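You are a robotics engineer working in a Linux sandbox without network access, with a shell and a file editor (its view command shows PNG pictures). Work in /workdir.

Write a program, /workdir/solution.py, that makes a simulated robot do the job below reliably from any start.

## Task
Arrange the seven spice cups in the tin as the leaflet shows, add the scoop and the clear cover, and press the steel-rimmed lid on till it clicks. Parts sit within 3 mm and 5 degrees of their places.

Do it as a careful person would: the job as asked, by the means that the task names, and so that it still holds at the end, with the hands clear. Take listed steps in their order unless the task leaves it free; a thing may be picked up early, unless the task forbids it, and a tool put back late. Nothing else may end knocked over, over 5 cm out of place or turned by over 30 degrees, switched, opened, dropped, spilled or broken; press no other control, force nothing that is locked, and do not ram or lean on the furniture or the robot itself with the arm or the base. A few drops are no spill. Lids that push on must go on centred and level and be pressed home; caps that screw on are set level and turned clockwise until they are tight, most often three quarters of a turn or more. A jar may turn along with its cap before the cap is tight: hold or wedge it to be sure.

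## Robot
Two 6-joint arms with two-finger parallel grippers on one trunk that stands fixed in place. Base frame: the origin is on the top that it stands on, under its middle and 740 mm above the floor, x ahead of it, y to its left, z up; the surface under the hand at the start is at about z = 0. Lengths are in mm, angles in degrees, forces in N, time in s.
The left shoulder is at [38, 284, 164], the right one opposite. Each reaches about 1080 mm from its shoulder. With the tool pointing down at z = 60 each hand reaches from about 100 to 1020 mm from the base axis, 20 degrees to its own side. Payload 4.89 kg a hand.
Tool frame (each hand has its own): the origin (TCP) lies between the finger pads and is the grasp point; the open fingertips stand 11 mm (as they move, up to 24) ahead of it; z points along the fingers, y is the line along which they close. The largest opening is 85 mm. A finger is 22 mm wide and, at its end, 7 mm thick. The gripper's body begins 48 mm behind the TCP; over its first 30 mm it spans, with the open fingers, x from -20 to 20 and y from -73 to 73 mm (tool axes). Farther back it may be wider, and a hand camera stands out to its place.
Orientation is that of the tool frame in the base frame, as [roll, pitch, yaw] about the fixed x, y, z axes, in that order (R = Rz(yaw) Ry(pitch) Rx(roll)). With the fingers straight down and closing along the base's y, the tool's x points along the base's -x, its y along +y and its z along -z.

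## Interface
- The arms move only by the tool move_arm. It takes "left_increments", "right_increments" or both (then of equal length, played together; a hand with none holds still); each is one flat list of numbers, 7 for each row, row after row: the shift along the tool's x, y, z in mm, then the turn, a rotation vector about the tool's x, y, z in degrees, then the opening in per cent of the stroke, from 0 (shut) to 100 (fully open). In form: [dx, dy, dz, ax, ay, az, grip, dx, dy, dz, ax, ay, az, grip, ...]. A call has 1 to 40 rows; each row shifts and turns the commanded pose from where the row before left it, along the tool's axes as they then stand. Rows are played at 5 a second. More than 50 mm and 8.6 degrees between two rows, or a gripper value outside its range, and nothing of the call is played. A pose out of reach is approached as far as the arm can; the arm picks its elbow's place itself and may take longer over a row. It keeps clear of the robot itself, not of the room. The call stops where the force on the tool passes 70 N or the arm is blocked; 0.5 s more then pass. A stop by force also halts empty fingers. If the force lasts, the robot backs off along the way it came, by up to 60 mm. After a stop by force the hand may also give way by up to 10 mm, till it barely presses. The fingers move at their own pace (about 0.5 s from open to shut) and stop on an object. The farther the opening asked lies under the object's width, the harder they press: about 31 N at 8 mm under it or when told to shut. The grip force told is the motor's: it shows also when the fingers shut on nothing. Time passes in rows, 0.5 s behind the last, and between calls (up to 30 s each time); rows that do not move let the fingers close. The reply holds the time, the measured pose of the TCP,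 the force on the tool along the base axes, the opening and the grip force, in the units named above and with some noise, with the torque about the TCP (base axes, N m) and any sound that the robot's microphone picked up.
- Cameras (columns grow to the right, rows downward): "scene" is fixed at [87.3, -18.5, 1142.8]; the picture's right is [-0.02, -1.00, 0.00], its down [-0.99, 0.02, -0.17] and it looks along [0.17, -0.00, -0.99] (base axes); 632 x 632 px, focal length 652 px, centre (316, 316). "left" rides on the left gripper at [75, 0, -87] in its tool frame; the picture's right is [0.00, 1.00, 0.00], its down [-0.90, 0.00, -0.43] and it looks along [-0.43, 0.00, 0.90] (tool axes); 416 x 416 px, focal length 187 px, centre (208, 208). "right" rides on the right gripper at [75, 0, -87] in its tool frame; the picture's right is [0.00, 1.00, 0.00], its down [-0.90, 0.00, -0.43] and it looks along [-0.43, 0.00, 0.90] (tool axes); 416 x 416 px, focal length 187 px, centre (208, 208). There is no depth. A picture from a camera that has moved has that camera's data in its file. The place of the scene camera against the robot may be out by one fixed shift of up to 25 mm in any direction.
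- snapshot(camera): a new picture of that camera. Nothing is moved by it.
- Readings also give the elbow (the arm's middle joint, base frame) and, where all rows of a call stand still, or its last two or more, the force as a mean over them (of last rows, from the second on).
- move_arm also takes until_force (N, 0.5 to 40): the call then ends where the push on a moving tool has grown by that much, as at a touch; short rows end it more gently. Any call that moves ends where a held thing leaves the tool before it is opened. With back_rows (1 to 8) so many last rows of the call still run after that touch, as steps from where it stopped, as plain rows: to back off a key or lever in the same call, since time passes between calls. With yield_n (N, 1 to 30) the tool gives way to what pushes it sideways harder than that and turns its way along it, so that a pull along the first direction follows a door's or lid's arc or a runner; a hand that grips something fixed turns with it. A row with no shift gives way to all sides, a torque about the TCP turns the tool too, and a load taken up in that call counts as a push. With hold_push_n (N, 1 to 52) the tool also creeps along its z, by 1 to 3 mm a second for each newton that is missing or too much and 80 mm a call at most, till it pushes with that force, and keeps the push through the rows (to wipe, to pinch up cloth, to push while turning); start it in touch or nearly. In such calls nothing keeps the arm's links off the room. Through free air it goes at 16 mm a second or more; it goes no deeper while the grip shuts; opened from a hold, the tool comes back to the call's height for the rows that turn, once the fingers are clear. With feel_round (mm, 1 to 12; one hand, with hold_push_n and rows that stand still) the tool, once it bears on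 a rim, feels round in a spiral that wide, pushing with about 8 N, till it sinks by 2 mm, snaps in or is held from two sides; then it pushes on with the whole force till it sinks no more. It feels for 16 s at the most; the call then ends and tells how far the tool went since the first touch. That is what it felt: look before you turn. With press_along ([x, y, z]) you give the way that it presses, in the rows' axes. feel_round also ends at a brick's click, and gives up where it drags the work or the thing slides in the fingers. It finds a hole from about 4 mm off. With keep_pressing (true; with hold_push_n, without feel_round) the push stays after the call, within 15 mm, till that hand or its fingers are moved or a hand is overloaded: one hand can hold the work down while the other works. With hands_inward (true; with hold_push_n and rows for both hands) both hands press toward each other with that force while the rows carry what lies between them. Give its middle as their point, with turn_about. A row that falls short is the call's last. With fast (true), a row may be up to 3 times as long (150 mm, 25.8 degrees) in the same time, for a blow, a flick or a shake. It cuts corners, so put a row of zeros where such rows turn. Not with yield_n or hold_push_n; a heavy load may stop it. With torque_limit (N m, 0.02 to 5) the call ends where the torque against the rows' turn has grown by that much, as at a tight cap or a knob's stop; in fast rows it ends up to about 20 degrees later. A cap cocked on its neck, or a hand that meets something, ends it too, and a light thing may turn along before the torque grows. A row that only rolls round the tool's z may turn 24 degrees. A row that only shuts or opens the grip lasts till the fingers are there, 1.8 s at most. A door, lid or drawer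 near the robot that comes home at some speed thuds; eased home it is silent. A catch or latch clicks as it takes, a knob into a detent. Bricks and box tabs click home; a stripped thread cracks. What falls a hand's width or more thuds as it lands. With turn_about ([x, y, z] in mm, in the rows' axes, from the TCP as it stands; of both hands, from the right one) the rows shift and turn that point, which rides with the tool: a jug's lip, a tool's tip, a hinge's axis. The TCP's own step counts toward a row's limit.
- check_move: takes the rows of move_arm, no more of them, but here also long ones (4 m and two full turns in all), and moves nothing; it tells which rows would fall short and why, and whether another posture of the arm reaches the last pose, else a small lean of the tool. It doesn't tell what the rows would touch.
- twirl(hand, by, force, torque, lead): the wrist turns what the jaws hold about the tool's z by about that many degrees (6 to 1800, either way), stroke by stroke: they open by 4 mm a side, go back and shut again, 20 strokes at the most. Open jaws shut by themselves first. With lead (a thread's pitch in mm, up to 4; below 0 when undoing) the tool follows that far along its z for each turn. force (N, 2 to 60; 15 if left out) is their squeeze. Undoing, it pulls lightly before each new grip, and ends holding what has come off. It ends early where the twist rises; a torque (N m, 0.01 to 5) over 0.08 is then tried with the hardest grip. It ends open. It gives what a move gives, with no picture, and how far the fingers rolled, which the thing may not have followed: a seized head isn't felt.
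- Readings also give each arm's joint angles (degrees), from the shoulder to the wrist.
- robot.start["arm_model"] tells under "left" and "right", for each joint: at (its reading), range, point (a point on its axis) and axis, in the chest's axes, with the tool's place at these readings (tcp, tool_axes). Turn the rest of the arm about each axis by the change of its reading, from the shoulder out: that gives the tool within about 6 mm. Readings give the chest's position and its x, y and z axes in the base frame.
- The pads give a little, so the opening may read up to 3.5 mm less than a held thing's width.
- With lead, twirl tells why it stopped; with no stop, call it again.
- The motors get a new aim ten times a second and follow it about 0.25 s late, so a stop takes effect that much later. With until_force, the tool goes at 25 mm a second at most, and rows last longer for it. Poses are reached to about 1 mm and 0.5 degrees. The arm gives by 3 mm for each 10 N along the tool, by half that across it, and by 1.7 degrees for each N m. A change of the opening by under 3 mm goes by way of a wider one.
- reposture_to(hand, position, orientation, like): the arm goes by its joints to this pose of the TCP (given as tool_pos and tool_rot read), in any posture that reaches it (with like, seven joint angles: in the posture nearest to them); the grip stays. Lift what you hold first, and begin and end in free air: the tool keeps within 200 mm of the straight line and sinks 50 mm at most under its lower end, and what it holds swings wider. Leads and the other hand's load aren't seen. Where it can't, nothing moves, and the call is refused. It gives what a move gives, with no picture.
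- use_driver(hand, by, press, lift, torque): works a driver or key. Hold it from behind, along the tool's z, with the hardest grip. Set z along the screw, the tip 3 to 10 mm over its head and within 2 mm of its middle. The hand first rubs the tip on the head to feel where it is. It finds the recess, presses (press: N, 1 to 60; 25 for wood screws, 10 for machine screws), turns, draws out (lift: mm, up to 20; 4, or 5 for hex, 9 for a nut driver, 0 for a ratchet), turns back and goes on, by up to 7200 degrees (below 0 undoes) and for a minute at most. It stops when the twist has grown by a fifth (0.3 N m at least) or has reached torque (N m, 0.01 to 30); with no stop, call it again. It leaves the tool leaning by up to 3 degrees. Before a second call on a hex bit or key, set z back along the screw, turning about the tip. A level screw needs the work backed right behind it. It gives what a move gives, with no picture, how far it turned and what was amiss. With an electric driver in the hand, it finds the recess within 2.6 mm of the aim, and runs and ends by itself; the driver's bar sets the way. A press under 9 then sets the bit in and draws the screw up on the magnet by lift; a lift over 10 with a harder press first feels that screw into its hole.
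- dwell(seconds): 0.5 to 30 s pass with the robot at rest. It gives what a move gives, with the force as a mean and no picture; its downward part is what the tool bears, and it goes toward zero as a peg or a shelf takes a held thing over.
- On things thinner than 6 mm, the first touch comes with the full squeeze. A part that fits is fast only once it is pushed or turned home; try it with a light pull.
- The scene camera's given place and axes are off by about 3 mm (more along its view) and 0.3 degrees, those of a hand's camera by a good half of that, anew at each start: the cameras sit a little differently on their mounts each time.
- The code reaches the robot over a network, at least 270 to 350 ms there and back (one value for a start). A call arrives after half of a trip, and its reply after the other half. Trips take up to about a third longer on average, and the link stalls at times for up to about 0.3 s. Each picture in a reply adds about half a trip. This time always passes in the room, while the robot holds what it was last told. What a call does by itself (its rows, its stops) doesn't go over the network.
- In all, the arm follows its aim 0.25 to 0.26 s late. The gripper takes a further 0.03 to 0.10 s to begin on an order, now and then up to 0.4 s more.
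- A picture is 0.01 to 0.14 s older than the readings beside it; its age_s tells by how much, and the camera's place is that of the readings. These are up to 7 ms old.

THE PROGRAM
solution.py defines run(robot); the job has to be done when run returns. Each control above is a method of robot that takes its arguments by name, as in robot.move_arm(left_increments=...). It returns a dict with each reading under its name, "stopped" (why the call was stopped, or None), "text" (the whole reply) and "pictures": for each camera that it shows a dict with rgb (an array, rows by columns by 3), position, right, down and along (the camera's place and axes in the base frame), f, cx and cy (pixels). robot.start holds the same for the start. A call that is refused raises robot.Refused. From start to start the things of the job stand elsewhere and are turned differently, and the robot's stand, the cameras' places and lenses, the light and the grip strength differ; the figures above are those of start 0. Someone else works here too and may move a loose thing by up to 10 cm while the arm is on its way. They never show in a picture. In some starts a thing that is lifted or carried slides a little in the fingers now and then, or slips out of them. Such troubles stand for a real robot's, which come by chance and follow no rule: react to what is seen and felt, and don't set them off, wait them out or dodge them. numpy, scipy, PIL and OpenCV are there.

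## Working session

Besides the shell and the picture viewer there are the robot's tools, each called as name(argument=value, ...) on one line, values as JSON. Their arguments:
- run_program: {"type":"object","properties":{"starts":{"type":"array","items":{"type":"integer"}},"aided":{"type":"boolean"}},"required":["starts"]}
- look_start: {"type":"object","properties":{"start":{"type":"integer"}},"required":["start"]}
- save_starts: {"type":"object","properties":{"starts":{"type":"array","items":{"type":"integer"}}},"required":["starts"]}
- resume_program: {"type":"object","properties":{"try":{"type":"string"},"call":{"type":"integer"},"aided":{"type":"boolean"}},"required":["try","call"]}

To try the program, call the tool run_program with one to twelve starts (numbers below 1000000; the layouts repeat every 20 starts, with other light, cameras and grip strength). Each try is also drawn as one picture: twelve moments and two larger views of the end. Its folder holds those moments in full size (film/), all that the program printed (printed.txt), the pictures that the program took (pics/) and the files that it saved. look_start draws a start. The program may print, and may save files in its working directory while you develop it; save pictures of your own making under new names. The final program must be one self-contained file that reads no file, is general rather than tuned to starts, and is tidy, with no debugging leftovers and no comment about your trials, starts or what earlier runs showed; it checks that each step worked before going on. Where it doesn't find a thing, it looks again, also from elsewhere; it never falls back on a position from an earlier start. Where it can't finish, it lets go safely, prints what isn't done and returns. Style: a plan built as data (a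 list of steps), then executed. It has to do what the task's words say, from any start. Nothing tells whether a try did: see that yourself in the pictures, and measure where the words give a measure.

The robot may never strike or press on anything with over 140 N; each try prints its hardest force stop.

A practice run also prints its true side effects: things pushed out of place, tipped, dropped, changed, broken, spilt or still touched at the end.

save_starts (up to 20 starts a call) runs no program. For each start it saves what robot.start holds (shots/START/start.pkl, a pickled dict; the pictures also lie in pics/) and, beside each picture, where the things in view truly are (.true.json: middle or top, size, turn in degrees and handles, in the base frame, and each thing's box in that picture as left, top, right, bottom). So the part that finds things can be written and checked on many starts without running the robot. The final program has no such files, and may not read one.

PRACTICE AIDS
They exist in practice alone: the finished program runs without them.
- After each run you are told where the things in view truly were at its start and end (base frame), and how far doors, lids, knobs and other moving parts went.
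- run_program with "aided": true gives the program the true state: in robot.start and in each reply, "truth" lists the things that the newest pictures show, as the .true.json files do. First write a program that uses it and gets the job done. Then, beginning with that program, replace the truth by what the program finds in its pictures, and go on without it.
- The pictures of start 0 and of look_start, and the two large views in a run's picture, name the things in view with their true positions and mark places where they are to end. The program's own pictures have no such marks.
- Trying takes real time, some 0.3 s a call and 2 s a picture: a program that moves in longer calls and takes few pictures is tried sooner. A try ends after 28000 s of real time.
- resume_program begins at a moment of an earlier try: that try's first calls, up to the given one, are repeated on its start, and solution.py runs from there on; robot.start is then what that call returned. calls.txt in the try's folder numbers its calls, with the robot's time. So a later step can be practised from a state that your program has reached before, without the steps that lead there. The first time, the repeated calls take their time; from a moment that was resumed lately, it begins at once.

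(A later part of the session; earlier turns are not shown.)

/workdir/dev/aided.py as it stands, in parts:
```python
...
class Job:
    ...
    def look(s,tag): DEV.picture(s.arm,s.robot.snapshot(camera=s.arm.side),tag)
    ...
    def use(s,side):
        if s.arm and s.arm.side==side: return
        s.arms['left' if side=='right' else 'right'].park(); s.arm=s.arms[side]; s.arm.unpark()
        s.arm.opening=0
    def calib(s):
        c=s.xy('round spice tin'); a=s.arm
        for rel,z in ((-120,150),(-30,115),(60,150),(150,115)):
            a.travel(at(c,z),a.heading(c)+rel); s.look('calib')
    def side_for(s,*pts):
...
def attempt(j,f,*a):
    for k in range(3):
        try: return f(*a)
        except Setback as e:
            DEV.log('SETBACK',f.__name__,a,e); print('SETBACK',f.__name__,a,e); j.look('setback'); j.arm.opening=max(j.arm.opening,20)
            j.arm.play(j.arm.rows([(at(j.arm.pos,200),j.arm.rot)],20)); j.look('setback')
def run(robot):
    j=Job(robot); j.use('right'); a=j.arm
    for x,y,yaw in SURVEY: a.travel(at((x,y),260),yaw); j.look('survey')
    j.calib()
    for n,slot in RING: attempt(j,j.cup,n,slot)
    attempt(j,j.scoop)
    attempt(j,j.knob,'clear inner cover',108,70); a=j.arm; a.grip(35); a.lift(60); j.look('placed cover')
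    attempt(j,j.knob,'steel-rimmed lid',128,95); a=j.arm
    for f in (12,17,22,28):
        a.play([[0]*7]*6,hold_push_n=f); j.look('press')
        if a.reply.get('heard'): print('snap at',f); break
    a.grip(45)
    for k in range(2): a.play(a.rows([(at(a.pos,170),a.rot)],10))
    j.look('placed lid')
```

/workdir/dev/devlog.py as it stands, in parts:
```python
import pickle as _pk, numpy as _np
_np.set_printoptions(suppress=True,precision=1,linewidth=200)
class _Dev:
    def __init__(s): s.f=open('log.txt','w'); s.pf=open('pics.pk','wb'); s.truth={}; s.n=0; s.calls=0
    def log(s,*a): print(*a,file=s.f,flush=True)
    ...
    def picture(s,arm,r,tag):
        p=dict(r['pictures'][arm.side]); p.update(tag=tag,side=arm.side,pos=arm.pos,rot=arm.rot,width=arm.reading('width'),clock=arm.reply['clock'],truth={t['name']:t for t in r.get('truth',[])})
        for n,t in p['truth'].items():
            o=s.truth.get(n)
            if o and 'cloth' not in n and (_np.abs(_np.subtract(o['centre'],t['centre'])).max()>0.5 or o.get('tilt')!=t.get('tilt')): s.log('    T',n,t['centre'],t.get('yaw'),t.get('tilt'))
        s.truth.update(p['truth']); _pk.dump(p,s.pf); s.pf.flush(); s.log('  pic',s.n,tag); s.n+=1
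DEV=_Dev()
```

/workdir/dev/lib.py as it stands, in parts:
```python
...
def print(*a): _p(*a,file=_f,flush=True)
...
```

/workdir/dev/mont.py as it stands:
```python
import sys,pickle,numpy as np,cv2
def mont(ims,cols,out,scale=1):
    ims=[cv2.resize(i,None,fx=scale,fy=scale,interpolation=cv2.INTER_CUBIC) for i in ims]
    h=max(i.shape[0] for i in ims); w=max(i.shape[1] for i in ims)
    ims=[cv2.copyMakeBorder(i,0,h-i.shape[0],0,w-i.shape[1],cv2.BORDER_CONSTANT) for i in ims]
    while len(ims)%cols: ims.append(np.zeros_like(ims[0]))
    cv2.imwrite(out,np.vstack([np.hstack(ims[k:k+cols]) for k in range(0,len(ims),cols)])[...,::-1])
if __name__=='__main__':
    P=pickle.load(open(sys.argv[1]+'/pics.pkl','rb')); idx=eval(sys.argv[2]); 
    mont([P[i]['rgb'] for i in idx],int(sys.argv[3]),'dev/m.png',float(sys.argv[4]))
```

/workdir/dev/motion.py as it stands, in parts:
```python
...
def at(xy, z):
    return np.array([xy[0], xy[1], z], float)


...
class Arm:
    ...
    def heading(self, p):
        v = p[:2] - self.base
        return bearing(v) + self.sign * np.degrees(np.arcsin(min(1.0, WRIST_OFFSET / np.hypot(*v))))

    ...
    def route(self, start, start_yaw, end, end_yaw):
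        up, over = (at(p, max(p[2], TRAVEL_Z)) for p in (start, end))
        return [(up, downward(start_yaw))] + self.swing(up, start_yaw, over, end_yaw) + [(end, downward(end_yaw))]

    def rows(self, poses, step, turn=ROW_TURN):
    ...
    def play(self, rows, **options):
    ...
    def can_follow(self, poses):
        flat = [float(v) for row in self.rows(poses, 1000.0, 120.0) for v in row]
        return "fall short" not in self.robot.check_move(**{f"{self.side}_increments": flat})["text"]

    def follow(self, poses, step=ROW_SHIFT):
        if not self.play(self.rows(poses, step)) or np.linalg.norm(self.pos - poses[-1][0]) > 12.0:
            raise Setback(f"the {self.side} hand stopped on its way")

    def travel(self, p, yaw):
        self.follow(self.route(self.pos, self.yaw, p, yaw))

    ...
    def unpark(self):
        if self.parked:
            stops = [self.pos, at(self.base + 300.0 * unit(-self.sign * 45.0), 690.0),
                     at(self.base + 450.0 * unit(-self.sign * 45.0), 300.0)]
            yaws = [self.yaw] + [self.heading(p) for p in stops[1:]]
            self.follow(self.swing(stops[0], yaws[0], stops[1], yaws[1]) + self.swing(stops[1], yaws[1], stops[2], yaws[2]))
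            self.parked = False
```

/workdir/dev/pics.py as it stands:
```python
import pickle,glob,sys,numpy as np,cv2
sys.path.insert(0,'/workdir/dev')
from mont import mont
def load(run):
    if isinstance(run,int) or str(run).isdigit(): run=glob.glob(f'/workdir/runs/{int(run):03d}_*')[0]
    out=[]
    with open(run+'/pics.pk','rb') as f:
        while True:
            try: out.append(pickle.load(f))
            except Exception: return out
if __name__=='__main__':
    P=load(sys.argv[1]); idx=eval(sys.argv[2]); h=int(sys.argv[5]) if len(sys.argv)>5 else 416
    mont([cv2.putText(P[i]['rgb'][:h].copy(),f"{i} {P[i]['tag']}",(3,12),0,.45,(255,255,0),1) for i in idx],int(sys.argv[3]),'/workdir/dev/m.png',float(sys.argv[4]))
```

run_program(starts=[1,2,3,4,5,6], aided=true)

```text
start 1: the program ran to its end; ended at 460 s after 280 calls; force stops 0; side effects: none; picture: runs/013_start1/film.png
truly, at the start (base frame, mm): round spice tin middle [388.0, 0.0, 36.0], turned -98.0 degrees; salt cup middle [449.0, 176.0, 25.0], turned 90.0 degrees; turmeric cup middle [271.0, 265.0, 25.0], turned 90.0 degrees; mustard seed cup middle [346.0, 181.0, 25.0], turned 45.0 degrees; chilli cup middle [232.0, 31.0, 21.0], turned -75.0 degrees; fennel cup middle [271.0, 354.0, 25.0], turned 90.0 degrees; cumin cup middle [449.0, 265.0, 25.0], turned 90.0 degrees; sesame cup middle [360.0, 354.0, 25.0], turned 90.0 degrees; spice scoop middle [162.0, 120.0, 8.0], turned -115.0 degrees; clear inner cover middle [294.0, -232.0, 15.0], turned 89.0 degrees; steel-rimmed lid middle [502.0, -237.0, 23.0], turned 89.0 degrees; spice tin leaflet middle [651.0, 141.0, 133.0], turned -90.0 degrees; yellow dishcloth middle [490.0, 556.0, 18.0]; long maroon tray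 middle [402.0, -235.0, 7.0], turned -91.0 degrees; square blue tray middle [360.0, 265.0, 7.0], turned -90.0 degrees; red checked cloth middle [302.0, 570.0, 24.0]
truly, at the end (base frame, mm): round spice tin middle [387.0, 0.0, 36.0], turned -98.0 degrees; salt cup middle [387.0, -1.0, 25.0], turned 73.0 degrees; turmeric cup middle [387.0, -61.0, 25.0], turned 104.0 degrees; mustard seed cup middle [439.0, -30.0, 25.0], turned -57.0 degrees; chilli cup middle [439.0, 30.0, 25.0], turned -85.0 degrees; fennel cup middle [387.0, 61.0, 25.0], turned 110.0 degrees; cumin cup middle [335.0, 29.0, 25.0], turned 49.0 degrees; sesame cup middle [336.0, -31.0, 25.0], turned 81.0 degrees; spice scoop middle [386.0, 0.0, 36.0], turned -92.0 degrees; clear inner cover middle [388.0, 0.0, 57.0], turned 88.0 degrees; steel-rimmed lid middle [387.0, 0.0, 79.0], turned 89.0 degrees; long maroon tray middle [402.0, -235.0, 7.0], turned -91.0 degrees; spice tin leaflet middle [651.0, 141.0, 133.0], turned -90.0 degrees; square blue tray middle [360.0, 265.0, 7.0], turned -90.0 degrees
snap at 22

start 2: the program ran to its end; ended at 514 s after 304 calls; force stops 0; side effects: none; picture: runs/013_start2/film.png
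truly, at the start (base frame, mm): round spice tin middle [374.0, -4.0, 36.0], turned -93.0 degrees; salt cup middle [316.0, 262.0, 25.0], turned -141.0 degrees; turmeric cup middle [66.0, 223.0, 21.0], turned -62.0 degrees; mustard seed cup middle [449.0, 354.0, 25.0], turned 90.0 degrees; chilli cup middle [169.0, 78.0, 21.0], turned 32.0 degrees; fennel cup middle [271.0, 354.0, 25.0], turned 90.0 degrees; cumin cup middle [432.0, 212.0, 25.0], turned 168.0 degrees; sesame cup middle [360.0, 354.0, 25.0], turned 90.0 degrees; spice scoop middle [566.0, 359.0, 8.0], turned -4.0 degrees; clear inner cover middle [290.0, -255.0, 15.0], turned 92.0 degrees; steel-rimmed lid middle [498.0, -249.0, 23.0], turned 92.0 degrees; spice tin leaflet middle [664.0, 100.0, 133.0], turned -91.0 degrees; yellow dishcloth middle [490.0, 556.0, 18.0]; long maroon tray middle [398.0, -252.0, 7.0], turned -88.0 degrees; square blue tray middle [360.0, 265.0, 7.0], turned -90.0 degrees; red checked cloth middle [302.0, 570.0, 24.0]
truly, at the end (base frame, mm): round spice tin middle [375.0, -4.0, 36.0], turned -93.0 degrees; salt cup middle [375.0, -5.0, 25.0], turned -156.0 degrees; turmeric cup middle [373.0, -64.0, 25.0], turned -79.0 degrees; mustard seed cup middle [426.0, -31.0, 25.0], turned 47.0 degrees; chilli cup middle [426.0, 27.0, 25.0], turned -11.0 degrees; fennel cup middle [373.0, 57.0, 25.0], turned 112.0 degrees; cumin cup middle [322.0, 26.0, 25.0], turned 126.0 degrees; sesame cup middle [323.0, -34.0, 25.0], turned 109.0 degrees; spice scoop middle [376.0, -4.0, 36.0], turned -88.0 degrees; clear inner cover middle [376.0, -4.0, 57.0], turned 92.0 degrees; steel-rimmed lid middle [375.0, -4.0, 79.0], turned 92.0 degrees; long maroon tray middle [398.0, -252.0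, 7.0], turned -88.0 degrees; spice tin leaflet middle [664.0, 100.0, 133.0], turned -91.0 degrees; square blue tray middle [360.0, 265.0, 7.0], turned -90.0 degrees
SETBACK cup ('sesame', -150) the left hand stopped on its way
SETBACK cup ('fennel', 90) the right hand stopped on its way
snap at 22

start 3: the program ran to its end; ended at 434 s after 269 calls; force stops 0; side effects: none; picture: runs/013_start3/film.png
truly, at the start (base frame, mm): round spice tin middle [437.0, -1.0, 36.0], turned -173.0 degrees; salt cup middle [449.0, 176.0, 25.0], turned 90.0 degrees; turmeric cup middle [365.0, 241.0, 25.0], turned 39.0 degrees; mustard seed cup middle [449.0, 354.0, 25.0], turned 90.0 degrees; chilli cup middle [271.0, 176.0, 25.0], turned 90.0 degrees; fennel cup middle [282.0, 67.0, 21.0], turned -62.0 degrees; cumin cup middle [449.0, 265.0, 25.0], turned 90.0 degrees; sesame cup middle [360.0, 354.0, 25.0], turned 90.0 degrees; spice scoop middle [197.0, 124.0, 8.0], turned 42.0 degrees; clear inner cover middle [281.0, -263.0, 15.0], turned 85.0 degrees; steel-rimmed lid middle [488.0, -282.0, 23.0], turned 85.0 degrees; spice tin leaflet middle [650.0, 110.0, 133.0], turned -90.0 degrees; long maroon tray middle [388.0, -273.0, 7.0], turned -95.0 degrees; square blue tray middle [360.0, 265.0, 7.0], turned -90.0 degrees; yellow dishcloth middle [490.0, 556.0, 18.0]; stone mortar middle [700.0, -440.0, 45.0], turned -90.0 degrees
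truly, at the end (base frame, mm): round spice tin middle [436.0, -2.0, 36.0], turned -174.0 degrees; salt cup middle [435.0, -3.0, 25.0], turned 105.0 degrees; turmeric cup middle [436.0, -62.0, 25.0], turned -39.0 degrees; mustard seed cup middle [489.0, -32.0, 25.0], turned 49.0 degrees; chilli cup middle [489.0, 27.0, 25.0], turned 139.0 degrees; fennel cup middle [436.0, 58.0, 25.0], turned -131.0 degrees; cumin cup middle [385.0, 29.0, 25.0], turned 108.0 degrees; sesame cup middle [384.0, -32.0, 25.0], turned 79.0 degrees; spice scoop middle [435.0, -2.0, 36.0], turned -91.0 degrees; clear inner cover middle [436.0, -1.0, 57.0], turned 85.0 degrees; steel-rimmed lid middle [436.0, -2.0, 79.0], turned 85.0 degrees; spice tin leaflet middle [650.0, 110.0, 133.0], turned -90.0 degrees; long maroon tray middle [388.0, -273.0, 7.0], turned -95.0 degrees; square blue tray middle [360.0, 265.0, 7.0], turned -90.0 degrees
snap at 22

start 4: the program ran to its end; ended at 422 s after 254 calls; force stops 0; side effects: none; picture: runs/013_start4/film.png
truly, at the start (base frame, mm): round spice tin middle [369.0, -120.0, 36.0], turned -95.0 degrees; salt cup middle [453.0, 69.0, 25.0], turned 90.0 degrees; turmeric cup middle [276.0, 159.0, 25.0], turned 90.0 degrees; mustard seed cup middle [454.0, 247.0, 25.0], turned 90.0 degrees; chilli cup middle [275.0, 70.0, 25.0], turned 90.0 degrees; fennel cup middle [154.0, 55.0, 21.0], turned -24.0 degrees; cumin cup middle [454.0, 158.0, 25.0], turned 90.0 degrees; sesame cup middle [365.0, 247.0, 25.0], turned 90.0 degrees; spice scoop middle [574.0, 312.0, 8.0], turned -28.0 degrees; clear inner cover middle [309.0, -348.0, 15.0], turned 90.0 degrees; steel-rimmed lid middle [517.0, -347.0, 23.0], turned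 90.0 degrees; spice tin leaflet middle [664.0, 57.0, 133.0], turned -91.0 degrees; square blue tray middle [365.0, 158.0, 7.0], turned -90.0 degrees; yellow dishcloth middle [490.0, 456.0, 18.0]; long maroon tray middle [417.0, -347.0, 7.0], turned -90.0 degrees; red checked cloth middle [302.0, 470.0, 24.0]
truly, at the end (base frame, mm): round spice tin middle [371.0, -122.0, 36.0], turned -94.0 degrees; salt cup middle [370.0, -121.0, 25.0], turned 106.0 degrees; turmeric cup middle [370.0, -182.0, 25.0], turned 104.0 degrees; mustard seed cup middle [423.0, -151.0, 25.0], turned -9.0 degrees; chilli cup middle [423.0, -90.0, 25.0], turned 50.0 degrees; fennel cup middle [370.0, -61.0, 25.0], turned -5.0 degrees; cumin cup middle [318.0, -93.0, 25.0], turned -8.0 degrees; sesame cup middle [320.0, -152.0, 25.0], turned 50.0 degrees; spice scoop middle [371.0, -120.0, 36.0], turned -90.0 degrees; clear inner cover middle [372.0, -123.0, 57.0], turned 91.0 degrees; steel-rimmed lid middle [371.0, -122.0, 79.0], turned 90.0 degrees; long maroon tray middle [417.0, -347.0, 7.0], turned -90.0 degrees; square blue tray middle [365.0, 158.0, 7.0], turned -90.0 degrees; spice tin leaflet middle [664.0, 57.0, 133.0], turned -91.0 degrees
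snap at 22

start 5: the program ran to its end; ended at 454 s after 276 calls; force stops 0; side effects: none; picture: runs/013_start5/film.png
truly, at the start (base frame, mm): round spice tin middle [375.0, 41.0, 36.0], turned -92.0 degrees; salt cup middle [449.0, 226.0, 25.0], turned 90.0 degrees; turmeric cup middle [161.0, 11.0, 21.0], turned -92.0 degrees; mustard seed cup middle [449.0, 404.0, 25.0], turned 90.0 degrees; chilli cup middle [344.0, 281.0, 25.0], turned -12.0 degrees; fennel cup middle [271.0, 404.0, 25.0], turned 90.0 degrees; cumin cup middle [449.0, 315.0, 25.0], turned 90.0 degrees; sesame cup middle [360.0, 404.0, 25.0], turned 90.0 degrees; spice scoop middle [141.0, 161.0, 8.0], turned 131.0 degrees; clear inner cover middle [298.0, -197.0, 15.0], turned 90.0 degrees; steel-rimmed lid middle [506.0, -197.0, 23.0], turned 90.0 degrees; spice tin leaflet middle [638.0, 195.0, 133.0], turned -90.0 degrees; yellow dishcloth middle [490.0, 606.0, 18.0]; square blue tray middle [360.0, 315.0, 7.0], turned -90.0 degrees; long maroon tray middle [406.0, -197.0, 7.0], turned -90.0 degrees; stone mortar middle [700.0, -390.0, 45.0], turned -90.0 degrees
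truly, at the end (base frame, mm): round spice tin middle [374.0, 39.0, 36.0], turned -93.0 degrees; salt cup middle [374.0, 39.0, 25.0], turned 74.0 degrees; turmeric cup middle [375.0, -19.0, 25.0], turned -108.0 degrees; mustard seed cup middle [427.0, 10.0, 25.0], turned 50.0 degrees; chilli cup middle [427.0, 70.0, 25.0], turned 9.0 degrees; fennel cup middle [373.0, 100.0, 25.0], turned -11.0 degrees; cumin cup middle [323.0, 70.0, 25.0], turned -11.0 degrees; sesame cup middle [322.0, 11.0, 25.0], turned 112.0 degrees; spice scoop middle [374.0, 41.0, 36.0], turned -90.0 degrees; clear inner cover middle [374.0, 40.0, 57.0], turned 90.0 degrees; steel-rimmed lid middle [374.0, 39.0, 79.0], turned 91.0 degrees; long maroon tray middle [406.0, -197.0, 7.0], turned -90.0 degrees; spice tin leaflet middle [638.0, 195.0, 133.0], turned -90.0 degrees; square blue tray middle [360.0, 315.0, 7.0], turned -90.0 degrees
snap at 22

start 6: the program ran to its end; ended at 438 s after 279 calls; force stops 0; side effects: none; picture: runs/013_start6/film.png
truly, at the start (base frame, mm): round spice tin middle [282.0, -92.0, 36.0], turned 4.0 degrees; salt cup middle [449.0, 76.0, 25.0], turned 90.0 degrees; turmeric cup middle [271.0, 165.0, 25.0], turned 90.0 degrees; mustard seed cup middle [449.0, 254.0, 25.0], turned 90.0 degrees; chilli cup middle [271.0, 76.0, 25.0], turned 90.0 degrees; fennel cup middle [271.0, 254.0, 25.0], turned 90.0 degrees; cumin cup middle [449.0, 165.0, 25.0], turned 90.0 degrees; sesame cup middle [360.0, 254.0, 25.0], turned 90.0 degrees; spice scoop middle [526.0, -66.0, 8.0], turned -95.0 degrees; clear inner cover middle [296.0, -347.0, 15.0], turned 91.0 degrees; steel-rimmed lid middle [504.0, -342.0, 23.0], turned 91.0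 degrees; spice tin leaflet middle [662.0, 4.0, 133.0], turned -91.0 degrees; long maroon tray middle [404.0, -345.0, 7.0], turned -89.0 degrees; square blue tray middle [360.0, 165.0, 7.0], turned -90.0 degrees
truly, at the end (base frame, mm): round spice tin middle [284.0, -94.0, 36.0], turned 6.0 degrees; salt cup middle [284.0, -96.0, 25.0], turned 106.0 degrees; turmeric cup middle [282.0, -154.0, 25.0], turned 106.0 degrees; mustard seed cup middle [337.0, -123.0, 25.0], turned -8.0 degrees; chilli cup middle [336.0, -63.0, 25.0], turned 51.0 degrees; fennel cup middle [282.0, -35.0, 25.0], turned 110.0 degrees; cumin cup middle [230.0, -66.0, 25.0], turned -9.0 degrees; sesame cup middle [232.0, -125.0, 25.0], turned 80.0 degrees; spice scoop middle [286.0, -96.0, 36.0], turned -89.0 degrees; clear inner cover middle [284.0, -95.0, 57.0], turned 91.0 degrees; steel-rimmed lid middle [284.0, -94.0, 79.0], turned 91.0 degrees; square blue tray middle [360.0, 165.0, 7.0], turned -90.0 degrees; long maroon tray middle [404.0, -345.0, 7.0], turned -89.0 degrees; spice tin leaflet middle [662.0, 4.0, 133.0], turned -91.0 degrees
snap at 22
```

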